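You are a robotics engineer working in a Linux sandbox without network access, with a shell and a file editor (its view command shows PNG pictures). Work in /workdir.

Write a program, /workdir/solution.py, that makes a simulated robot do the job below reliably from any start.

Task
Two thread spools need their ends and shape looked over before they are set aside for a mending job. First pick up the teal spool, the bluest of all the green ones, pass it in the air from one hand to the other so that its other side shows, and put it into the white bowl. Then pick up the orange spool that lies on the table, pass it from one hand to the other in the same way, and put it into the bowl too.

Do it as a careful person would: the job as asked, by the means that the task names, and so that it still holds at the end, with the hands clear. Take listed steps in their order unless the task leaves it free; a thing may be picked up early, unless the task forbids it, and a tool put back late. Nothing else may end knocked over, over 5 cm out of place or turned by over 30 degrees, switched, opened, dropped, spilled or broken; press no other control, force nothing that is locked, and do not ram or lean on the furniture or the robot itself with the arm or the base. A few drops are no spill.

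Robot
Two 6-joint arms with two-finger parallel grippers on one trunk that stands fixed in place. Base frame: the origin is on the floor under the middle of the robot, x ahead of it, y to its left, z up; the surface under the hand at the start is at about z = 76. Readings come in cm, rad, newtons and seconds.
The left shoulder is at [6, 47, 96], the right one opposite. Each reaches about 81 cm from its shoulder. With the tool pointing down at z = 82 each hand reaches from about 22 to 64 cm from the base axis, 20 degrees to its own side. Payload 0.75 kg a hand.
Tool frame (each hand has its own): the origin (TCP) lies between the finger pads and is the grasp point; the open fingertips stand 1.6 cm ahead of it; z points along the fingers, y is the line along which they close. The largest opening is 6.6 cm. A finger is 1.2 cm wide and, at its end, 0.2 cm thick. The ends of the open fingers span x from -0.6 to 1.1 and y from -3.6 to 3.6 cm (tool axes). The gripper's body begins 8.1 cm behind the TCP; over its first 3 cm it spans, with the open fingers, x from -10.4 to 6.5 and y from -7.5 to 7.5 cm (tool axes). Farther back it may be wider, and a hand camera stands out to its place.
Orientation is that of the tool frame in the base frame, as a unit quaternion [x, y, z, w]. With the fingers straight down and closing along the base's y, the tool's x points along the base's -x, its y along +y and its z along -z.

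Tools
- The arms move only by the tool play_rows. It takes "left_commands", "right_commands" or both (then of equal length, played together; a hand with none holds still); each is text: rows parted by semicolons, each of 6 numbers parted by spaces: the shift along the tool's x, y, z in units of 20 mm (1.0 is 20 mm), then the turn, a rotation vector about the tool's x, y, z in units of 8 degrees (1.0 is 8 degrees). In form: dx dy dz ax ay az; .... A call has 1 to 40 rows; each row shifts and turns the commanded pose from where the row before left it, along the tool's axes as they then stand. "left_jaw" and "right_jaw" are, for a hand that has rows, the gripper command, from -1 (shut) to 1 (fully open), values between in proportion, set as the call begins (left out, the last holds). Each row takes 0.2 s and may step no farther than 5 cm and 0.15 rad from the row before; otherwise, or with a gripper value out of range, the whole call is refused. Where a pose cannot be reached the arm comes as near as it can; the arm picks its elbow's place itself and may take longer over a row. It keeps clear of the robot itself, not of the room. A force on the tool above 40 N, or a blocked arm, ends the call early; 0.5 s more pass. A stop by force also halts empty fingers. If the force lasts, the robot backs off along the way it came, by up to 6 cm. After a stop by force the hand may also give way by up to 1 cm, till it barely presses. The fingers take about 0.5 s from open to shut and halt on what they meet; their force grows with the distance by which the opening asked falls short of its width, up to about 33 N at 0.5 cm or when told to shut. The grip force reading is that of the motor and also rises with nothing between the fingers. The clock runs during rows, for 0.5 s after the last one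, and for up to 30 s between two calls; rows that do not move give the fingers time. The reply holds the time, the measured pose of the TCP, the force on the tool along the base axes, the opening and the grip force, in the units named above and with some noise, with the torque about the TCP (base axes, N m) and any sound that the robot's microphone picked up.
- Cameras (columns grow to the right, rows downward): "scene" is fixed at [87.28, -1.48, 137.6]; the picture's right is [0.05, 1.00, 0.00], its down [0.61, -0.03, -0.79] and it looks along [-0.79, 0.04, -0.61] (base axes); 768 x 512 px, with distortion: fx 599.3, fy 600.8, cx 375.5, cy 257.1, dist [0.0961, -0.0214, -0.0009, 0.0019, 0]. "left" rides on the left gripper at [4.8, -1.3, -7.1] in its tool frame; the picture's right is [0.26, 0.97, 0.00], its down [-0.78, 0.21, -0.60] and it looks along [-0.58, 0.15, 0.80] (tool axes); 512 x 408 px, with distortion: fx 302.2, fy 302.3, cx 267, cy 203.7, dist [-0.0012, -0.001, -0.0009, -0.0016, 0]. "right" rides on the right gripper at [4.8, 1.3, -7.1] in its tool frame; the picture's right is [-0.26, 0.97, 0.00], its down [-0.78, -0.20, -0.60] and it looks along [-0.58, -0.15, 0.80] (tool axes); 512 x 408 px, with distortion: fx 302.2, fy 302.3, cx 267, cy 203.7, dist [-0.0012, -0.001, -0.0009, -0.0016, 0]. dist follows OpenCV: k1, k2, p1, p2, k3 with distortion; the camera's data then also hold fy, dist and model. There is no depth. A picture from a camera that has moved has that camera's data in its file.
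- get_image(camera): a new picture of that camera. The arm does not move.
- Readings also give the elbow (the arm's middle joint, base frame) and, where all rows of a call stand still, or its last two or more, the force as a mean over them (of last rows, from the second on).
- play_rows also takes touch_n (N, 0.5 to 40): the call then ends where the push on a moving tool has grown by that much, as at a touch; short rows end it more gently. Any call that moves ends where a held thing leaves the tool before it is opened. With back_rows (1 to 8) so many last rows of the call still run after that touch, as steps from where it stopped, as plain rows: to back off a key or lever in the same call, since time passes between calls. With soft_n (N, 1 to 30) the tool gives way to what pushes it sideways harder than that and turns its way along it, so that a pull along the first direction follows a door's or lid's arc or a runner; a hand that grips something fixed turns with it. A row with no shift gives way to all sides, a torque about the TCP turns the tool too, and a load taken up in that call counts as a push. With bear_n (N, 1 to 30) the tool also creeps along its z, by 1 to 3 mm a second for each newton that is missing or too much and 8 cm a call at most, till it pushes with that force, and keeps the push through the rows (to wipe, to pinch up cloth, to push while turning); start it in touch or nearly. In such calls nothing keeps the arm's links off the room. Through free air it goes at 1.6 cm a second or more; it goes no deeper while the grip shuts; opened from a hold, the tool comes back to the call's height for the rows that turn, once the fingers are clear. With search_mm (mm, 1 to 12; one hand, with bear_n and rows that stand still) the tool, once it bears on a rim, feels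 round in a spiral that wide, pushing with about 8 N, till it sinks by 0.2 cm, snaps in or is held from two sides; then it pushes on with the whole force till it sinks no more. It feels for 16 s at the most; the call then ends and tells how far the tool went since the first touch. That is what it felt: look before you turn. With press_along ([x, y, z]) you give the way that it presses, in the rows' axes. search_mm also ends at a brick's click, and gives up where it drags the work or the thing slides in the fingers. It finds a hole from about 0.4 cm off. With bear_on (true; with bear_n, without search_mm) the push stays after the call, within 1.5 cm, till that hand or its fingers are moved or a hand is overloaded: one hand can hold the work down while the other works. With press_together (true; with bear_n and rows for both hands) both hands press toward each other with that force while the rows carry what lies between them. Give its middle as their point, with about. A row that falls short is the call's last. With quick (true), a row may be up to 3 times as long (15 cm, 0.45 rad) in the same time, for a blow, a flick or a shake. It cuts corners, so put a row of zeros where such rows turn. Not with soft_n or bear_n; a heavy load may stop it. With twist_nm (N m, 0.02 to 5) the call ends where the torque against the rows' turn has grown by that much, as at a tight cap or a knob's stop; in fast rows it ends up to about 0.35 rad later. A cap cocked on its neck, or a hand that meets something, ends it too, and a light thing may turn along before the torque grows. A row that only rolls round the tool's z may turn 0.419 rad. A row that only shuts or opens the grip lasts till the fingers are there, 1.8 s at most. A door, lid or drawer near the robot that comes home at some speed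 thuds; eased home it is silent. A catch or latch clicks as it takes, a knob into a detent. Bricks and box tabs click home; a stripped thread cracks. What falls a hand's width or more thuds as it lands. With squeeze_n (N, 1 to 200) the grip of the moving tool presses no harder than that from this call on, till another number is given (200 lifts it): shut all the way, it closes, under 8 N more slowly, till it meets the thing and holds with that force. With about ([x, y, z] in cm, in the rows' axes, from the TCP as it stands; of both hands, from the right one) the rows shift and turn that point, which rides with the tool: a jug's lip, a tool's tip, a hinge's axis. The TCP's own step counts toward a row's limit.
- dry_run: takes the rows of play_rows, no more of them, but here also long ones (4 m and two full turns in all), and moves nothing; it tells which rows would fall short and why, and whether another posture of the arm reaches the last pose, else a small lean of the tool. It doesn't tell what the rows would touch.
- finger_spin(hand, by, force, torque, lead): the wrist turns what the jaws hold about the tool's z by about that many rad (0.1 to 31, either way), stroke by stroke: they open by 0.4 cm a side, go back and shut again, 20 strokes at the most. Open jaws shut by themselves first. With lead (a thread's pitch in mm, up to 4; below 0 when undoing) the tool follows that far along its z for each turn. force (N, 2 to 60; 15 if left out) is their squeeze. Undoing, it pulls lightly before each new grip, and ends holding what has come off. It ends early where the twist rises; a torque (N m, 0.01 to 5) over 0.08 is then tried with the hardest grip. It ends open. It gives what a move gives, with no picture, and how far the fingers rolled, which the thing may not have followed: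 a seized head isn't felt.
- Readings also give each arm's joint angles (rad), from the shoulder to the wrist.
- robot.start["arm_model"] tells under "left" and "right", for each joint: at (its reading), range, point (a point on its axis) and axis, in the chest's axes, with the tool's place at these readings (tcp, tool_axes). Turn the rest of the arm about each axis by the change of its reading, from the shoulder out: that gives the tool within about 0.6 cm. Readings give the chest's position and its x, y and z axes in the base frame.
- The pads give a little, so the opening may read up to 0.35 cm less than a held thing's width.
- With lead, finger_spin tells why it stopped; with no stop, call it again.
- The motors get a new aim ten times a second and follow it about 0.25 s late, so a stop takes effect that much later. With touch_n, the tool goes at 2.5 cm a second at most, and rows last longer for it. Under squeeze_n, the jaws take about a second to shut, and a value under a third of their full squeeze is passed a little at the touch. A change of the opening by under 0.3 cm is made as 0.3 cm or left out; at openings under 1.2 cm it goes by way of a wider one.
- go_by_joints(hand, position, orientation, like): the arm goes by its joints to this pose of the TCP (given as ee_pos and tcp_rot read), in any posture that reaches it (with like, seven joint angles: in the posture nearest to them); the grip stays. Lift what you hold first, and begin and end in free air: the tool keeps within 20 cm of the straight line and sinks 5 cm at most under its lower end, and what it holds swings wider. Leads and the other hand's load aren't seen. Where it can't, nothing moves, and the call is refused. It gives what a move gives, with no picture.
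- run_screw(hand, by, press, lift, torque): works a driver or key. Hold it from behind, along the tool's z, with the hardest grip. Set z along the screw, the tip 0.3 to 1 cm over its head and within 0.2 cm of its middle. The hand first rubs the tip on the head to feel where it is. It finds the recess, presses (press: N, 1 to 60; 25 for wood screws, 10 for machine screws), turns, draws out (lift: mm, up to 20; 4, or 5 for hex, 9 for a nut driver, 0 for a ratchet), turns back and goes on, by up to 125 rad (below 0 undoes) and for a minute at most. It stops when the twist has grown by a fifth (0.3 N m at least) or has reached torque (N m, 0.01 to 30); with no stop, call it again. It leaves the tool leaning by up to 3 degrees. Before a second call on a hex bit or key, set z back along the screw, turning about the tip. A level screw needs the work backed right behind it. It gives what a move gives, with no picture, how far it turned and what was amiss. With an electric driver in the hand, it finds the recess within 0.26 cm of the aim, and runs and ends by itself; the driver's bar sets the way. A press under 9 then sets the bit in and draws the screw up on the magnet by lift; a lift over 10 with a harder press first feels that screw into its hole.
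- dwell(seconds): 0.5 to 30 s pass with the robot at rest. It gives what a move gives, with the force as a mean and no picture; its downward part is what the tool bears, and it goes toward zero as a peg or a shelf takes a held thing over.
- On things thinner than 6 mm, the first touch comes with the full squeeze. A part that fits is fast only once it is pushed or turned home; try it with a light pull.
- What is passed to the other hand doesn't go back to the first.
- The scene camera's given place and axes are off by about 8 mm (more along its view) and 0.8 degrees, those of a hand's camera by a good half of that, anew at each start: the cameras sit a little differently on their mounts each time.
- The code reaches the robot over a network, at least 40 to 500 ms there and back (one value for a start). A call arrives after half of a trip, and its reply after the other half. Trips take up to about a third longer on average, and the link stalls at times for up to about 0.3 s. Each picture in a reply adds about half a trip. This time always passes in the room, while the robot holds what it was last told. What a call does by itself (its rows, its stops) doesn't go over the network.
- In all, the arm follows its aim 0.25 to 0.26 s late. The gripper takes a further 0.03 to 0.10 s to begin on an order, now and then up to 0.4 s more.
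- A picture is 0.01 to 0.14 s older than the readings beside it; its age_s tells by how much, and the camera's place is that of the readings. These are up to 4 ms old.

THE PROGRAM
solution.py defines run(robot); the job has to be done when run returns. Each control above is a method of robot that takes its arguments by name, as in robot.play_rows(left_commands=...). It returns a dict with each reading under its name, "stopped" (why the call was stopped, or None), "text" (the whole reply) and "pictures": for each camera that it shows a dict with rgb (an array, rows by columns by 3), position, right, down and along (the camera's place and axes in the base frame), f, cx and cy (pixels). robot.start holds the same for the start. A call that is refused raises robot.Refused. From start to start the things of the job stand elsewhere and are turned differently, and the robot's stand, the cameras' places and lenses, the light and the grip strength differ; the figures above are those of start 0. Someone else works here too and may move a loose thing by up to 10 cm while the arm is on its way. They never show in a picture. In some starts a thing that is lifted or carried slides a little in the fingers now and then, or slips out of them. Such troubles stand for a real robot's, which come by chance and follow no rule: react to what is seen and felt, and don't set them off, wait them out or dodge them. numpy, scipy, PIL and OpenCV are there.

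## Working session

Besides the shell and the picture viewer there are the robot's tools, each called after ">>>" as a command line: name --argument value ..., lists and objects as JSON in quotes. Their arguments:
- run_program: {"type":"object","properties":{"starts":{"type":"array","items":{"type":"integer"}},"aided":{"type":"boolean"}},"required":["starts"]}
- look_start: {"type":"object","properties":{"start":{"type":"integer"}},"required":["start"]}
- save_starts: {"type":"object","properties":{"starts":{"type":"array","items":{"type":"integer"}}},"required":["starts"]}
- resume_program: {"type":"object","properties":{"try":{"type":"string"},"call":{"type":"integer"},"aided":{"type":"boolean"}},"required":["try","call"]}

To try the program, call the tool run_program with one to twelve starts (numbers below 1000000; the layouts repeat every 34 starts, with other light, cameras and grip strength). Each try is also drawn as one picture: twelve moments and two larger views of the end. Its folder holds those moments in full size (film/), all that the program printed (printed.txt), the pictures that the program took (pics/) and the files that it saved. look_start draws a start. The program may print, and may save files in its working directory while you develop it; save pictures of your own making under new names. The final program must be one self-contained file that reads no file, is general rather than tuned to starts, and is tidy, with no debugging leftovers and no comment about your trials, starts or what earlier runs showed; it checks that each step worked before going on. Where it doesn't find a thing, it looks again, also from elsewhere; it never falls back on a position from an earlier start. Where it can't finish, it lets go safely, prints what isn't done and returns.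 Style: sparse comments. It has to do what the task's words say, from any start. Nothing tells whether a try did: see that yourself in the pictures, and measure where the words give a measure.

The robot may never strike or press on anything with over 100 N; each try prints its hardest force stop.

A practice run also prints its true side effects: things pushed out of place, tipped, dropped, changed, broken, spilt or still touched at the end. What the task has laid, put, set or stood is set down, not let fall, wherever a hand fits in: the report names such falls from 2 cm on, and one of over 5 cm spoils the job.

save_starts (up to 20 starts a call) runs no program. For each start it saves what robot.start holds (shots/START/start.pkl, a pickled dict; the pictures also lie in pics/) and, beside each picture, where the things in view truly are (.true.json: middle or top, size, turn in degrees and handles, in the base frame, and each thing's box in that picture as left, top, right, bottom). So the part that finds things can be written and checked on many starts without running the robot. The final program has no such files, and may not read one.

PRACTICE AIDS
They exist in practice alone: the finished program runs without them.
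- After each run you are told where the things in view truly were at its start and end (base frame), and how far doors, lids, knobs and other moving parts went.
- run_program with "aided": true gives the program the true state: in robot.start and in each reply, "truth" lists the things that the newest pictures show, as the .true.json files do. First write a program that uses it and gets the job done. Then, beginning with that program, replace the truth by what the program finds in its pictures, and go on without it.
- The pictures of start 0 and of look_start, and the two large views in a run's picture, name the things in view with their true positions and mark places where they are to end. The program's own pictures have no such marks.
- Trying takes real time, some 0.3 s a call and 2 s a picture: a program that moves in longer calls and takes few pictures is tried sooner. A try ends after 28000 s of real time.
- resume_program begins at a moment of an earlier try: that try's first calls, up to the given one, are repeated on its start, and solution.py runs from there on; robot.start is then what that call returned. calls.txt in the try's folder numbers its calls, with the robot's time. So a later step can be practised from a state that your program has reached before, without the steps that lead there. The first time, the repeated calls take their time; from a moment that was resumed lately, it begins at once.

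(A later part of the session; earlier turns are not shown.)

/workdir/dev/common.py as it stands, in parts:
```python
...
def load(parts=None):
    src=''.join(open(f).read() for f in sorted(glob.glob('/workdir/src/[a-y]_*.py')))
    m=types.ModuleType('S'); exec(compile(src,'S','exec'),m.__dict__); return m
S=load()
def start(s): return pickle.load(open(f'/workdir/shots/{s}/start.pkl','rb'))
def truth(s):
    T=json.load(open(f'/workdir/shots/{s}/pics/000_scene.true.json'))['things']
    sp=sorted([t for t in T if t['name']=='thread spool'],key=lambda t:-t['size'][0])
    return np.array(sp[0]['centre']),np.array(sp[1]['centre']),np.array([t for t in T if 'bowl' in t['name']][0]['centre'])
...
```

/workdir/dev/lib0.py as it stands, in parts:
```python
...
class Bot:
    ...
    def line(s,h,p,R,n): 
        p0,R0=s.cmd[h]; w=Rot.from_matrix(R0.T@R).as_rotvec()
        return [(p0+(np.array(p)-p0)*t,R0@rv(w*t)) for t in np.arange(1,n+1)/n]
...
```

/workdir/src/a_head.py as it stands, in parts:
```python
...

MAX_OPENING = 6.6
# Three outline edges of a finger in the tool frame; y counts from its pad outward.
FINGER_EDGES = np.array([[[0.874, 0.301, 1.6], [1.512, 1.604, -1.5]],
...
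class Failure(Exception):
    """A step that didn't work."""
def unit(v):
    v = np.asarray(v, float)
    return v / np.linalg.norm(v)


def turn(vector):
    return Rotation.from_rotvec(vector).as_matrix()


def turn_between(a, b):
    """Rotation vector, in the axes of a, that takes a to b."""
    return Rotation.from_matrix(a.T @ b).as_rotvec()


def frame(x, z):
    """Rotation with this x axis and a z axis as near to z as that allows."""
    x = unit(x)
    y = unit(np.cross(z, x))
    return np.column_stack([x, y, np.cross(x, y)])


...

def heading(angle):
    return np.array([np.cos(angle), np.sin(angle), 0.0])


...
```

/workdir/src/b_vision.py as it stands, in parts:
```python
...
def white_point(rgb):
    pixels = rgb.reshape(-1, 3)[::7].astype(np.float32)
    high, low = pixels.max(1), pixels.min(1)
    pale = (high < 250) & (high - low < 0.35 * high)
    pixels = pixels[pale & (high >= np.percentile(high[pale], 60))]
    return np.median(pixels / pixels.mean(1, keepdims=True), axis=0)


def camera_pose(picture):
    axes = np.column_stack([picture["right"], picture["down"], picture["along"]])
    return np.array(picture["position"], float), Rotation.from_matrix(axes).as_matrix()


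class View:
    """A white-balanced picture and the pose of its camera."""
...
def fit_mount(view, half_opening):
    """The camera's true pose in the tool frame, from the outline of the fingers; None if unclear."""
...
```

```bash
cd /workdir/dev; python3 - <<'E'
from common import *
import collections
R=collections.defaultdict(list)
for s in range(40):
  for cam in ('scene','left','right'):
    for t in json.load(open(f'/workdir/shots/{s}/pics/000_{cam}.true.json'))['things']:
        c=t.get('centre',t.get('top'))
        if c: R[t['name']+str(np.round(t.get('size',[0]),1))].append(c)
for k,v in R.items():
    v=np.array(v); print(k,len(v),v.min(0),v.max(0))
P=np.array([[start(s)[h+'_ee_pos'] for h in('left','right')] for s in range(40)]); print(P.min(0),P.max(0))
print(np.array([start(s)['chest position'] for s in range(40)]).std(0),np.array([start(s)['arm_model']['left']['point'][1] for s in range(40)]).std(0))
for s in range(34): print(s,*[x[:2] for x in truth(s)])
E
```

```text
thread spool[3.5 3.5 5.6] 120 [ 44.6 -18.4  77.8] [49.6 -3.4 77.8]
damping bowl[12.  11.7  5.1] 120 [29.  -7.1 78.6] [37.2 10.9 78.6]
thread spool[2.9 2.9 5.8] 120 [44.5 -4.5 77.4] [49.5 10.5 77.4]
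button[2.2 2.1 0.4] 501 [ 54.7 -38.7  76.6] [ 64.2 -16.2  76.6]
moss green thread spool[3.1 3.1 5.8] 114 [56.8  7.8 77.5] [61.8 22.8 77.5]
button tray[12.   9.   1.8] 87 [ 57.  -35.   76.9] [ 62.  -20.   76.9]
forest green thread spool[3.1 3.1 5.8] 99 [59.6  9.5 77.5] [64.6 24.5 77.5]
forest green thread spool[2.9 2.9 5.8] 102 [60.1 -0.6 77.5] [65.1 14.4 77.5]
taped bottle green thread spool[3.4 3.4 5.6] 96 [60.9 -8.4 77.7] [65.9  6.6 77.7]
leaf green thread spool[3.5 3.5 5.6] 45 [ 64.  -13.1  77.7] [69.   1.9 77.7]
lint roller[21.4  3.2  3.2] 87 [61.9 19.6 78.5] [66.9 34.6 78.5]
tailors chalk[4.3 4.  0.7] 36 [ 55.2 -41.9  76.3] [ 60.2 -31.9  76.3]
forest green thread spool[3.1 3.1 5.9] 72 [62.8  0.8 77.5] [67.8 15.8 77.5]
taped forest green thread spool[3.2 3.2 5.9] 39 [65.4  2.6 77.6] [70.4 17.6 77.6]
felt patch[ 7.2 10.2  0.3] 36 [57.  28.5 76.1] [62.1 43.5 76.1]
taped bottle green thread spool[3.4 3.4 5.5] 33 [63.6 -6.4 77.7] [68.6  8.6 77.7]
taped jade green thread spool[3.4 3.4 5.5] 9 [66.4 -4.4 77.7] [66.4  5.6 77.7]
taped jade green thread spool[3.  3.  5.9] 12 [68.   4.2 77.5] [68.  14.2 77.5]
taped leaf green thread spool[3.4 3.4 5.8] 3 [69.7  7.  77.7] [69.7  7.  77.7]
lint roller drum[0] 9 [67.8 19.7 78.5] [67.8 24.7 78.5]
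snap fastener[1.5 1.5 0.4] 6 [ 74.1 -24.3  76.6] [ 74.8 -20.1  76.6]
[[ 25.99   5.57  99.53]
 [ 26.65 -23.55  99.63]] [[ 39.06  26.74 111.09]
 [ 37.81  -8.18 111.96]]
[0.01 0.01 0.01] [0. 0. 0.]
0 [44.6 -8.4] [44.5  5.5] [32.9  3.1]
1 [49.6 -8.4] [49.5  5.5] [35.8  8.4]
2 [ 44.6 -13.4] [44.5  0.5] [29.3 -4.1]
3 [44.6 -3.4] [44.5 10.5] [31.3  9.4]
4 [49.6 -8.4] [49.5  5.5] [36.3  2.2]
5 [44.6 -3.4] [44.5 10.5] [31.3  6.7]
6 [ 49.6 -13.4] [49.5  0.5] [36.1  9.1]
7 [ 44.6 -18.4] [44.5 -4.5] [29.7  3.5]
8 [44.6 -8.4] [44.5  5.5] [29.7  9.1]
9 [44.6 -8.4] [44.5  5.5] [30.5  5.9]
10 [ 44.6 -13.4] [44.5  0.5] [30.3  0.9]
11 [44.6 -8.4] [44.5  5.5] [29.5  5.7]
12 [49.6 -8.4] [49.5  5.5] [36.5  3.3]
13 [44.6 -8.4] [44.5  5.5] [30.6 10.1]
14 [ 44.6 -18.4] [44.5 -4.5] [31.6  2.9]
15 [ 44.6 -13.4] [44.5  0.5] [29.  -0.1]
16 [ 49.6 -13.4] [49.5  0.5] [33.8 -4.4]
17 [44.6 -8.4] [44.5  5.5] [30.3  4.8]
18 [ 44.6 -18.4] [44.5 -4.5] [32.3 -7.1]
19 [44.6 -8.4] [44.5  5.5] [30.2 10.4]
20 [ 49.6 -13.4] [49.5  0.5] [34.3 -0.5]
21 [ 44.6 -13.4] [44.5  0.5] [31.7  1.2]
22 [44.6 -8.4] [44.5  5.5] [32.5  3. ]
23 [44.6 -3.4] [44.5 10.5] [31.9  7.4]
24 [49.6 -8.4] [49.5  5.5] [36.6  5.5]
25 [ 49.6 -13.4] [49.5  0.5] [36.4 -0.2]
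26 [49.6 -3.4] [49.5 10.5] [36.6  9.5]
27 [44.6 -8.4] [44.5  5.5] [31.6  8.5]
28 [ 49.6 -13.4] [49.5  0.5] [33.2  2.5]
29 [ 44.6 -13.4] [44.5  0.5] [33.4  0.4]
30 [49.6 -8.4] [49.5  5.5] [35.6  4.1]
31 [ 49.6 -13.4] [49.5  0.5] [33.8  5.4]
32 [44.6 -3.4] [44.5 10.5] [33.   8.8]
33 [49.6 -8.4] [49.5  5.5] [37.2 10.9]
```

```bash
cd /workdir; cat > src/d_hand.py <<'E'
# ---------------------------------------------------------------- moving

class Hand:
    """An arm with its gripper and camera.

    The soft joints stop short of their command, so each is told to go farther by its slack.
    """

    def __init__(self, robot, side, readings):
        self.robot, self.side, self.readings = robot, side, readings
        self.outward = 1 if side == "left" else -1
        model = robot.start["arm_model"][side]
        chest, chest_axes = np.array(robot.start["chest position"]), np.array(robot.start["chest axes"])
        self.real = np.linalg.norm(model["axis"], axis=1) > 0.5
        self.zero, self.limits = np.array(model["at"])[self.real], np.array(model["range"])[self.real]
        self.pivots = chest + np.array(model["point"])[self.real] @ chest_axes
        self.hinges = np.array([unit(axis @ chest_axes) for axis in np.array(model["axis"])[self.real]])
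        self.tool = (chest + model["tcp"] @ chest_axes,
                     Rotation.from_matrix((model["tool_axes"] @ chest_axes).T).as_matrix())
        self.slack = np.array(JOINT_SLACK)
        self.command, self.aim = self.pose, self.joints
        self.shut = False

        picture = robot.start["pictures"][side]
        self.white = white_point(picture["rgb"])
        position, axes = camera_pose(picture)
        self.mount = self.to_tool(position), self.pose[1].T @ axes
        self.calibrated = False
        self.calibrate(picture)

    @property
    def pose(self):
        return (np.array(self.readings[f"{self.side}_ee_pos"]),
                Rotation.from_quat(self.readings[f"{self.side}_tcp_rot"]).as_matrix())

    @property
    def joints(self):
        return np.array(self.readings[f"{self.side}_joint angles"])[self.real]

    @property
    def opening(self):
        return self.readings[f"{self.side}_opening"]

    def to_tool(self, point):
        position, axes = self.pose
        return (point - position) @ axes

    def holds(self, spool):
        return self.shut and -0.9 < self.opening - 2 * spool.radius < 0.5

    def calibrate(self, picture):
        mount = fit_mount(View(picture, self.white, self.mount), self.opening / 2)
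        if mount is not None:
            self.mount, self.calibrated = mount, True

    def look(self):
        picture = self.robot.get_image(camera=self.side)["pictures"][self.side]
        if not self.calibrated and not self.shut:
            self.calibrate(picture)
        position, axes = self.pose
        return View(picture, self.white, (position + axes @ self.mount[0], axes @ self.mount[1]))

    def forward(self, joints):
        """The tool's position and axes at these joint angles, and the Jacobian."""
        rotation, shift, hinges, pivots = np.eye(3), np.zeros(3), [], []
        for hinge, pivot, step in zip(self.hinges, self.pivots, turn(self.hinges * (joints - self.zero)[:, None])):
            hinges.append(rotation @ hinge)
            pivots.append(rotation @ pivot + shift)
            rotation = rotation @ step
            shift = pivots[-1] - rotation @ pivot
        position = rotation @ self.tool[0] + shift
        return position, rotation @ self.tool[1], np.hstack([np.cross(hinges, position - pivots) / 20, hinges]).T

    def solve(self, pose, joints):
        """Joint angles near the given ones that reach the pose, or None."""
        for _ in range(40):
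            position, axes, jacobian = self.forward(joints)
            error = np.r_[(pose[0] - position) / 20, axes @ turn_between(axes, pose[1])]
            if np.linalg.norm(error) < 3e-4:
                return joints
            step = jacobian.T @ np.linalg.solve(jacobian @ jacobian.T + 1e-3 * np.eye(6), error)
            joints = np.clip(joints + step * min(1, 0.4 / np.abs(step).max()),
                             np.maximum(self.limits[:, 0] + 0.05, [-9, -9, MIN_ELBOW, -9, -9, -9]),
                             self.limits[:, 1] - 0.05)
        return None

    def posture(self, pose):
        """Joint angles for a pose with the elbow up, or None."""
        sideways = abs(pose[1][2, 2]) < 0.4
        for roll in (0.0, 2.2, -2.2):
            joints = self.solve(pose, np.array([0.7, 0.7, 1.4, 2.0 if sideways else 0.0, 1.2, roll]))
            if joints is not None and joints[4] > 0.25:
                return joints
        return None

    def stretch(self, positions, axes):
        """How far the wrist lies from the shoulder with the tool at these poses."""
        return np.linalg.norm(positions - WRIST_TO_TCP * axes[..., 2] - self.pivots[1], axis=-1)

    def play(self, aims, **options):
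        """Send joint aims as rows."""
        rows = []
        for aim in aims:
            position, axes, _ = self.forward(aim)
            count = int(max(np.linalg.norm(position - self.command[0]) / 4.5,
                            np.linalg.norm(turn_between(self.command[1], axes)) / 0.135)) + 1
            for joints in np.linspace(self.aim, aim, count + 1)[1:]:
                position, axes, _ = self.forward(joints)
                row = np.r_[(position - self.command[0]) @ self.command[1] / 2,
                            np.degrees(turn_between(self.command[1], axes)) / 8]
                rows.append(" ".join(f"{value:.5f}" for value in row))
                self.command, self.aim = (position, axes), joints
        for first in range(0, len(rows), 40):
            self.send("; ".join(rows[first:first + 40]), **options)

    def send(self, rows, **options):
        try:
            self.readings.update(self.robot.play_rows(**{f"{self.side}_commands": rows}, **options))
            trouble = self.readings["stopped"]
        except self.robot.Refused as refusal:
            trouble = str(refusal)
        if trouble:
            self.resync()
            raise Failure(f"the {self.side} hand was stopped ({trouble})")

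    def resync(self):
        """Make the commanded pose known again after a call that ended early."""
        self.command, self.aim = self.pose, self.joints
        try:
            self.readings.update(self.robot.go_by_joints(
                hand=self.side, position=self.readings[f"{self.side}_ee_pos"],
                orientation=self.readings[f"{self.side}_tcp_rot"], like=self.readings[f"{self.side}_joint angles"]))
        except self.robot.Refused:
            pass

    def follow(self, knots, pace):
        """Go through joint angles at about pace cm a row, easing in and out, and learn the slack."""
        poses = [self.forward(joints)[:2] for joints in knots]
        steps = [max(np.linalg.norm(b[0] - a[0]) / pace, np.linalg.norm(turn_between(a[1], b[1])) / 0.12) + 1e-6
                 for a, b in zip(poses, poses[1:])]
        along = np.r_[0, np.cumsum(steps)]
        speed = np.r_[0.3, 0.7, np.ones(int(along[-1])), 0.6, 0.25]
        marks = np.cumsum(speed) / speed.sum() * along[-1]
        path = np.column_stack([np.interp(marks, along, column) for column in np.transpose(knots)])

        lead, way, last, aims = self.aim - knots[0], np.zeros(6), knots[0], []
        for joints in path:
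            moving = np.abs(joints - last) > 0.002
            way, last = np.where(moving, np.sign(joints - last), way), np.where(moving, joints, last)
            aims.append(np.where(way == 0, self.aim, joints + np.where(way > 0, self.slack[1], self.slack[0])))
        self.play(aims)

        miss = np.clip(knots[-1] - self.joints, -0.02, 0.02) * (way != 0)
        self.slack += miss * np.where(way == [[-1], [1]], 0.8, 0.4)
        self.slack = np.clip(self.slack, np.array(JOINT_SLACK) - 0.025, np.array(JOINT_SLACK) + 0.025)
        self.slack[1] = np.maximum(self.slack[1], self.slack[0])

    def move(self, pose, pace=1.5):
        """Go to a pose in a straight line."""
        position, axes, _ = self.forward(self.joints)
        swing, knots = turn_between(axes, pose[1]), [self.joints]
        count = 1 + int(np.linalg.norm(pose[0] - position) / 1.5 + np.linalg.norm(swing) / 0.1)
        for share in np.arange(1, count + 1) / count:
            knots.append(self.solve((position + share * (pose[0] - position), axes @ turn(share * swing)), knots[-1]))
            if knots[-1] is None:
                raise Failure(f"the {self.side} hand can't reach there")
        self.follow(knots, pace)

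    def travel(self, pose):
        """Swing to a pose through free air."""
        joints = self.posture(pose)
        if joints is None:
            raise Failure(f"the {self.side} hand can't reach there")
        self.follow(np.linspace(self.joints, joints, 16), 3.5)

    def back_off(self, distance, pace=1.5):
        self.move(shifted(self.pose, [0, 0, -distance]), pace)

    def grip(self, opening):
        self.shut = opening == 0
        self.send("0 0 0 0 0 0", **{f"{self.side}_jaw": 2 * min(opening / MAX_OPENING, 1) - 1})


E
cat > dev/t_paths.py <<'E'
from common import *
class R: pass
r=R(); r.start=start(0); rd=dict(r.start)
H={s:S.Hand(r,s,rd) for s in('left','right')}
def body(w):
    P=[(x,y,z) for x in(-2.5,2.5) for y in(-7.5,7.5) for z in(-8,-11)]+[(-10.4,y,z) for y in(-3,3) for z in(-8,-12)]+[(6.5,y,z) for y in(-2.5,2.5) for z in(-7,-10)]+[(0,w,1.6),(0,-w,1.6),(0,0,-20)]
    return np.array(P)
def path(h,a,b,name):
    qa,qb=h.posture(a),h.posture(b)
    if qa is None or qb is None: print(name,'unreachable',qa,qb); return
    P=np.array([(lambda p,R,_:p+body(3.3)@R.T)(*h.forward(q)) for q in np.linspace(qa,qb,21)])
    T=np.array([h.forward(q)[0] for q in np.linspace(qa,qb,21)])
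    print(name,h.side,qa,qb,'low',P[...,2].min(1)[::4],'xmin %.1f'%P[...,0].min(),'inner y',(P[...,1]*h.outward).min(1)[::4],'tcp mid',T[10])
for h in H.values():
    o=h.outward
    park=(np.array([30,36*o,98.]),S.frame([-1,0,0],[0,0,-1]))
    for mx in (40,47):
        A=(np.array([mx-1,0.5*o,93.]),S.frame([-1,0,0],[0,-o,0])); B=(np.array([mx+5,11*o,93.]),S.frame([1,0,0],[0,-o,0])); B0=(np.array([mx+1,0.5*o,93.]),B[1])
        for yaw in (210,30,120,300):
            path(h,(np.array([44.6,8*o,88.]),S.frame(S.heading(np.radians(yaw)),[0,0,-1])),A,f'pick{yaw}->A')
        path(h,park,B,'park->B'); path(h,S.shifted(A,[0,0,-7]),park,'A->park')
        for yaw in (180,90,270,0):
            path(h,B0,(np.array([33,0,90.]),S.frame(S.heading(np.radians(yaw)),[0,0,-1])),f'B->bowl{yaw}')
E
python3 - <<'E'
import re
s=open('/workdir/src/a_head.py').read()
s=s.replace("MAX_OPENING = 6.6\n","""# How far each joint trails its command when it turns down, and up.
JOINT_SLACK = [[-0.003, -0.028, -0.012, -0.003, -0.007, -0.003], [0.003, 0.015, 0.009, 0.004, 0.007, 0.004]]
MIN_ELBOW = 0.25
WRIST_TO_TCP = 20.0
REACH = 58.8

MAX_OPENING = 6.6
""")
s=s.replace("def heading(angle):","""def shifted(pose, shift):
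    return pose[0] + pose[1] @ shift, pose[1]


def heading(angle):""")
open('/workdir/src/a_head.py','w').write(s)
E
cd dev; python3 t_paths.py
```

```text
pick210->A left [0.79 0.78 0.96 0.   1.4  1.31] [ 0.68  0.66  1.78  2.12  1.16 -0.99] low [86.4  84.21 84.59 86.09 85.8  85.5 ] xmin 30.0 inner y [ 0.26 -0.6  -1.55 -3.31 -3.28 -1.1 ] tcp mid [32.38  0.74 88.65]
pick30->A left [ 0.79  0.78  0.96 -0.    1.4  -1.83] [ 0.68  0.66  1.78  2.12  1.16 -0.99] low [86.4  84.53 85.27 86.85 85.78 85.5 ] xmin 28.7 inner y [ 0.2  -2.22 -2.97 -2.1  -2.64 -1.1 ] tcp mid [32.37  0.74 88.64]
pick120->A left [ 0.79  0.78  0.96 -0.    1.4  -0.26] [ 0.68  0.66  1.78  2.12  1.16 -0.99] low [86.4  83.45 83.96 86.11 85.9  85.5 ] xmin 29.9 inner y [-2.51 -3.35 -3.19 -2.25 -2.94 -1.1 ] tcp mid [32.38  0.74 88.65]
pick300->A left [0.79 0.78 0.96 0.   1.4  2.88] [ 0.68  0.66  1.78  2.12  1.16 -0.99] low [86.4  83.81 85.16 83.58 85.88 85.5 ] xmin 29.2 inner y [ 1.12  0.11 -0.89 -3.68 -3.56 -1.1 ] tcp mid [32.38  0.74 88.63]
park->B left [ 0.43 -0.27  2.13  0.    1.28  0.43] [0.39 0.66 1.79 1.88 1.33 2.22] low [96.4  94.03 94.05 90.14 88.97 85.5 ] xmin 23.5 inner y [28.5  23.48 19.33 14.49 10.74  9.4 ] tcp mid [31.64 18.91 95.38]
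A->park left [ 0.53  0.58  1.96  2.02  1.28 -1.04] [ 0.43 -0.27  2.13  0.    1.28  0.43] low [85.5  89.17 92.04 92.02 93.13 96.4 ] xmin 23.2 inner y [ 5.9   7.53 11.37 17.12 22.81 28.5 ] tcp mid [28.03 17.15 95.5 ]
B->bowl180 left [0.65 0.69 1.71 2.08 1.15 2.2 ] [1.05 0.73 0.98 0.   1.43 1.05] low [85.5  86.19 84.81 86.32 86.3  88.4 ] xmin 23.5 inner y [-1.1  -4.12 -4.88 -4.66 -6.72 -7.5 ] tcp mid [27.24 -2.2  89.5 ]
B->bowl90 left [0.65 0.69 1.71 2.08 1.15 2.2 ] [ 1.05  0.73  0.98 -0.    1.43 -0.52] low [85.5  84.45 84.46 85.93 85.08 88.4 ] xmin 24.6 inner y [ -1.1   -4.53  -5.92  -5.24  -8.72 -10.4 ] tcp mid [27.24 -2.2  89.5 ]
B->bowl270 left [0.65 0.69 1.71 2.08 1.15 2.2 ] [1.05 0.73 0.98 0.   1.43 2.62] low [85.5  86.17 86.79 85.17 85.12 88.4 ] xmin 23.6 inner y [-1.1  -4.23 -4.21 -4.68 -5.66 -6.5 ] tcp mid [27.24 -2.19 89.5 ]
B->bowl0 left [0.65 0.69 1.71 2.08 1.15 2.2 ] [ 1.05  0.73  0.98 -0.    1.43 -2.09] low [85.5  83.36 84.65 85.02 85.63 88.4 ] xmin 21.9 inner y [-1.1  -4.87 -6.17 -7.83 -9.17 -7.5 ] tcp mid [27.25 -2.2  89.49]
pick210->A left [0.79 0.78 0.96 0.   1.4  1.31] [ 0.59  0.79  1.5   1.98  1.14 -0.81] low [86.4  84.16 84.18 85.89 85.58 85.5 ] xmin 34.3 inner y [ 0.26 -0.49 -1.49 -3.31 -3.29 -1.1 ] tcp mid [37.    0.84 88.03]
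pick30->A left [ 0.79  0.78  0.96 -0.    1.4  -1.83] [ 0.59  0.79  1.5   1.98  1.14 -0.81] low [86.4  84.55 84.89 86.51 85.56 85.5 ] xmin 33.4 inner y [ 0.2  -2.28 -2.88 -1.73 -2.64 -1.1 ] tcp mid [36.99  0.85 88.03]
pick120->A left [ 0.79  0.78  0.96 -0.    1.4  -0.26] [ 0.59  0.79  1.5   1.98  1.14 -0.81] low [86.4  83.5  83.62 85.65 85.68 85.5 ] xmin 34.4 inner y [-2.51 -3.09 -2.79 -2.37 -2.99 -1.1 ] tcp mid [36.99  0.84 88.03]
pick300->A left [0.79 0.78 0.96 0.   1.4  2.88] [ 0.59  0.79  1.5   1.98  1.14 -0.81] low [86.4  83.86 85.5  83.59 85.65 85.5 ] xmin 33.8 inner y [ 1.12  0.33 -0.62 -3.51 -3.51 -1.1 ] tcp mid [37.    0.85 88.02]
park->B left [ 0.43 -0.27  2.13  0.    1.28  0.43] [0.34 0.81 1.46 1.79 1.32 2.41] low [96.4  94.68 94.8  91.11 89.37 85.5 ] xmin 23.5 inner y [28.5  23.3  19.11 14.32 10.3   9.4 ] tcp mid [36.63 18.48 95.97]
A->park left [ 0.45  0.71  1.68  1.91  1.27 -0.87] [ 0.43 -0.27  2.13  0.    1.28  0.43] low [85.5  89.48 92.18 92.54 93.71 96.4 ] xmin 23.5 inner y [ 5.9   7.33 11.13 16.98 22.84 28.5 ] tcp mid [32.75 17.08 95.81]
B->bowl180 left [0.56 0.84 1.41 1.95 1.14 2.38] [1.05 0.73 0.98 0.   1.43 1.05] low [85.5  86.01 84.83 86.41 86.24 88.4 ] xmin 26.2 inner y [-1.1  -4.29 -5.2  -4.86 -6.96 -7.5 ] tcp mid [31.84 -2.82 88.95]
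B->bowl90 left [0.56 0.84 1.41 1.95 1.14 2.38] [ 1.05  0.73  0.98 -0.    1.43 -0.52] low [85.5  84.26 84.53 85.56 85.14 88.4 ] xmin 25.3 inner y [ -1.1   -4.62  -6.32  -5.8   -8.78 -10.4 ] tcp mid [31.84 -2.82 88.95]
B->bowl270 left [0.56 0.84 1.41 1.95 1.14 2.38] [1.05 0.73 0.98 0.   1.43 2.62] low [85.5  85.98 86.43 84.89 85.21 88.4 ] xmin 25.5 inner y [-1.1  -4.68 -5.03 -5.18 -6.03 -6.5 ] tcp mid [31.84 -2.82 88.95]
B->bowl0 left [0.56 0.84 1.41 1.95 1.14 2.38] [ 1.05  0.73  0.98 -0.    1.43 -2.09] low [85.5  83.19 84.72 84.74 85.71 88.4 ] xmin 22.3 inner y [-1.1  -4.98 -6.72 -8.02 -9.55 -7.5 ] tcp mid [31.85 -2.82 88.94]
pick210->A right [0.79 0.78 0.96 0.   1.4  0.27] [ 0.68  0.66  1.78  2.12  1.16 -0.99] low [86.4  83.5  83.94 86.33 86.11 85.5 ] xmin 30.0 inner y [ 0.2  -1.65 -2.35 -2.66 -3.06 -1.1 ] tcp mid [32.37 -0.74 88.65]
pick30->A right [ 0.79  0.78  0.97 -0.    1.4  -2.88] [ 0.68  0.66  1.78  2.12  1.16 -0.99] low [86.4  83.96 85.88 86.48 86.12 85.5 ] xmin 28.6 inner y [ 0.25 -0.42 -1.37 -2.89 -2.89 -1.1 ] tcp mid [32.36 -0.75 88.63]
pick120->A right [0.79 0.78 0.97 0.   1.4  1.84] [ 0.68  0.66  1.78  2.12  1.16 -0.99] low [86.4  84.75 85.18 85.25 85.74 85.5 ] xmin 29.9 inner y [ 1.12 -0.46 -1.6  -3.52 -3.38 -1.1 ] tcp mid [32.38 -0.74 88.64]
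pick300->A right [ 0.79  0.78  0.96 -0.    1.4  -1.3 ] [ 0.68  0.66  1.78  2.12  1.16 -0.99] low [86.4  84.01 84.65 86.29 85.73 85.5 ] xmin 29.0 inner y [-2.51 -3.49 -3.24 -1.65 -2.69 -1.1 ] tcp mid [32.37 -0.74 88.64]
park->B right [ 0.43 -0.27  2.13  0.    1.28  0.43] [0.39 0.66 1.79 1.88 1.33 2.22] low [96.4  94.03 94.05 90.14 88.96 85.5 ] xmin 23.5 inner y [28.5  23.48 19.33 14.49 10.74  9.4 ] tcp mid [ 31.65 -18.91  95.38]
A->park right [ 0.53  0.58  1.96  2.02  1.28 -1.04] [ 0.43 -0.27  2.13  0.    1.28  0.43] low [85.5  89.17 92.04 92.02 93.13 96.4 ] xmin 23.2 inner y [ 5.9   7.53 11.37 17.12 22.81 28.5 ] tcp mid [ 28.03 -17.15  95.5 ]
B->bowl180 right [0.65 0.69 1.71 2.08 1.15 2.19] [1.05 0.73 0.98 0.   1.43 1.05] low [85.5  86.19 84.81 86.32 86.31 88.4 ] xmin 23.5 inner y [-1.1  -4.12 -4.88 -4.66 -6.71 -7.5 ] tcp mid [27.24  2.19 89.5 ]
B->bowl90 right [0.65 0.69 1.71 2.08 1.15 2.19] [1.05 0.73 0.98 0.   1.43 2.62] low [85.5  86.16 86.79 85.16 85.11 88.4 ] xmin 23.6 inner y [-1.1  -4.23 -4.21 -4.68 -5.65 -6.5 ] tcp mid [27.24  2.19 89.49]
B->bowl270 right [0.65 0.69 1.71 2.08 1.15 2.19] [ 1.05  0.73  0.98 -0.    1.43 -0.52] low [85.5  84.45 84.47 85.94 85.08 88.4 ] xmin 24.6 inner y [ -1.1   -4.53  -5.93  -5.25  -8.72 -10.4 ] tcp mid [27.24  2.2  89.5 ]
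B->bowl0 right [0.65 0.69 1.71 2.08 1.15 2.19] [ 1.05  0.73  0.98 -0.    1.43 -2.09] low [85.5  83.37 84.66 85.03 85.62 88.4 ] xmin 21.9 inner y [-1.1  -4.88 -6.18 -7.83 -9.17 -7.5 ] tcp mid [27.24  2.2  89.5 ]
pick210->A right [0.79 0.78 0.96 0.   1.4  0.27] [ 0.59  0.79  1.5   1.98  1.14 -0.81] low [86.4  83.53 83.59 85.6  85.88 85.5 ] xmin 34.2 inner y [ 0.2  -1.21 -1.73 -2.75 -3.1  -1.1 ] tcp mid [36.99 -0.85 88.03]
pick30->A right [ 0.79  0.78  0.97 -0.    1.4  -2.88] [ 0.59  0.79  1.5   1.98  1.14 -0.81] low [86.4  83.93 85.39 86.32 85.91 85.5 ] xmin 31.5 inner y [ 0.25 -0.17 -1.16 -2.56 -2.58 -1.1 ] tcp mid [36.98 -0.85 88.02]
pick120->A right [0.79 0.78 0.97 0.   1.4  1.84] [ 0.59  0.79  1.5   1.98  1.14 -0.81] low [86.4  84.66 84.73 85.23 85.52 85.5 ] xmin 34.2 inner y [ 1.12 -0.21 -1.46 -3.47 -3.37 -1.1 ] tcp mid [37.   -0.85 88.03]
pick300->A right [ 0.79  0.78  0.96 -0.    1.4  -1.3 ] [ 0.59  0.79  1.5   1.98  1.14 -0.81] low [86.4  84.06 84.29 86.11 85.51 85.5 ] xmin 33.5 inner y [-2.51 -3.36 -2.9  -1.51 -2.76 -1.1 ] tcp mid [36.98 -0.85 88.03]
park->B right [ 0.43 -0.27  2.13  0.    1.28  0.43] [0.33 0.81 1.46 1.79 1.32 2.41] low [96.4  94.68 94.81 91.11 89.37 85.5 ] xmin 23.5 inner y [28.5  23.3  19.11 14.32 10.3   9.4 ] tcp mid [ 36.64 -18.48  95.97]
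A->park right [ 0.45  0.71  1.68  1.91  1.27 -0.87] [ 0.43 -0.27  2.13  0.    1.28  0.43] low [85.5  89.48 92.18 92.54 93.71 96.4 ] xmin 23.5 inner y [ 5.9   7.33 11.13 16.98 22.84 28.5 ] tcp mid [ 32.75 -17.08  95.81]
B->bowl180 right [0.56 0.83 1.41 1.95 1.14 2.38] [1.05 0.73 0.98 0.   1.43 1.05] low [85.5  86.01 84.83 86.41 86.24 88.4 ] xmin 26.2 inner y [-1.1  -4.28 -5.19 -4.86 -6.96 -7.5 ] tcp mid [31.84  2.82 88.95]
B->bowl90 right [0.56 0.83 1.41 1.95 1.14 2.38] [1.05 0.73 0.98 0.   1.43 2.62] low [85.5  85.98 86.42 84.89 85.21 88.4 ] xmin 25.5 inner y [-1.1  -4.68 -5.03 -5.18 -6.02 -6.5 ] tcp mid [31.83  2.81 88.95]
B->bowl270 right [0.56 0.83 1.41 1.95 1.14 2.38] [ 1.05  0.73  0.98 -0.    1.43 -0.52] low [85.5  84.26 84.54 85.57 85.15 88.4 ] xmin 25.3 inner y [ -1.1   -4.62  -6.33  -5.81  -8.79 -10.4 ] tcp mid [31.84  2.82 88.95]
B->bowl0 right [0.56 0.83 1.41 1.95 1.14 2.38] [ 1.05  0.73  0.98 -0.    1.43 -2.09] low [85.5  83.2  84.73 84.75 85.71 88.4 ] xmin 22.3 inner y [-1.1  -4.99 -6.72 -8.02 -9.55 -7.5 ] tcp mid [31.83  2.83 88.95]
```

```bash
cd /workdir; python3 - <<'E'
s=open('src/d_hand.py').read()
a=s.index('    def travel(self'); b=s.index('    def back_off(')
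s=s[:a]+'''    def travel(self, pose):
        """Go to a pose through free air, in a straight line but turning the way that the joints allow."""
        goal = self.posture(pose)
        if goal is None:
            raise Failure(f"the {self.side} hand can't reach there")
        line = np.linspace(self.forward(self.joints)[0], pose[0], 20)
        knots = [self.solve((position, self.forward(joints)[1]), joints)
                 for position, joints in zip(line, np.linspace(self.joints, goal, 20))]
        self.follow([joints for joints in knots if joints is not None], 3.5)

'''+s[b:]
s=s.replace("lead, way, last, aims = self.aim - knots[0], np.zeros(6), knots[0], []","way, last, aims = np.zeros(6), knots[0], []")
open('src/d_hand.py','w').write(s)
s=open('dev/t_paths.py').read()
s=s.replace("""    P=np.array([(lambda p,R,_:p+body(3.3)@R.T)(*h.forward(q)) for q in np.linspace(qa,qb,21)])
    T=np.array([h.forward(q)[0] for q in np.linspace(qa,qb,21)])
    print(name,h.side,qa,qb,'low',P[...,2].min(1)[::4],'xmin %.1f'%P[...,0].min(),'inner y',(P[...,1]*h.outward).min(1)[::4],'tcp mid',T[10])
""","""    K=[h.solve((p,h.forward(q)[1]),q) for p,q in zip(np.linspace(a[0],b[0],21),np.linspace(qa,qb,21))]; K=np.array([k for k in K if k is not None])
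    P=np.array([(lambda p,R,_:p+body(3.3)@R.T)(*h.forward(q)) for q in K])
    print(name,h.side,len(K),'low %.1f'%P[...,2].min(),'xmin %.1f'%P[...,0].min(),'inner %.1f'%(P[...,1]*h.outward).min(),'qmin',K.min(0),'qmax',K.max(0),'maxstep %.2f'%np.abs(np.diff(K,axis=0)).max())
""").replace("for h in H.values():","for h in [H['left']]:").replace("(40,47)","(44,)")
open('dev/t_paths.py','w').write(s)
E
cd dev; python3 t_paths.py
```

```text
pick210->A left 21 low 85.4 xmin 36.5 inner -1.1 qmin [ 0.53  0.73  0.76  0.    1.15 -0.9 ] qmax [0.79 0.93 1.63 2.04 1.59 1.31] maxstep 0.14
pick30->A left 21 low 85.3 xmin 34.1 inner -1.1 qmin [ 0.53  0.73  0.76 -0.    1.15 -1.83] qmax [ 0.79  0.93  1.63  2.04  1.59 -0.9 ] maxstep 0.14
pick120->A left 21 low 85.4 xmin 36.5 inner -2.5 qmin [ 0.53  0.73  0.76 -0.    1.15 -0.9 ] qmax [ 0.79  0.93  1.63  2.04  1.59 -0.26] maxstep 0.14
pick300->A left 21 low 84.8 xmin 36.5 inner -1.1 qmin [ 0.53  0.73  0.76  0.    1.15 -0.9 ] qmax [0.79 0.93 1.63 2.04 1.59 2.88] maxstep 0.21
park->B left 21 low 85.5 xmin 23.5 inner 9.4 qmin [ 0.24 -0.27  1.61  0.    1.28  0.43] qmax [0.43 0.74 2.13 1.83 1.44 2.33] maxstep 0.11
A->park left 21 low 85.5 xmin 23.5 inner 5.9 qmin [ 0.29 -0.27  1.79  0.    1.27 -0.95] qmax [0.49 0.65 2.13 1.96 1.42 0.43] maxstep 0.12
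B->bowl180 left 21 low 85.4 xmin 26.5 inner -7.5 qmin [0.57 0.73 0.76 0.   1.14 1.05] qmax [1.05 0.92 1.55 2.   1.6  2.3 ] maxstep 0.13
B->bowl90 left 21 low 84.2 xmin 25.5 inner -10.4 qmin [ 0.57  0.73  0.76 -0.    1.14 -0.52] qmax [1.05 0.92 1.55 2.   1.6  2.3 ] maxstep 0.16
B->bowl270 left 21 low 85.5 xmin 25.5 inner -6.5 qmin [0.57 0.73 0.76 0.   1.14 2.3 ] qmax [1.05 0.92 1.55 2.   1.6  2.62] maxstep 0.13
B->bowl0 left 21 low 83.4 xmin 22.6 inner -8.7 qmin [ 0.57  0.73  0.76 -0.    1.14 -2.09] qmax [1.05 0.92 1.55 2.   1.6  2.3 ] maxstep 0.24
```

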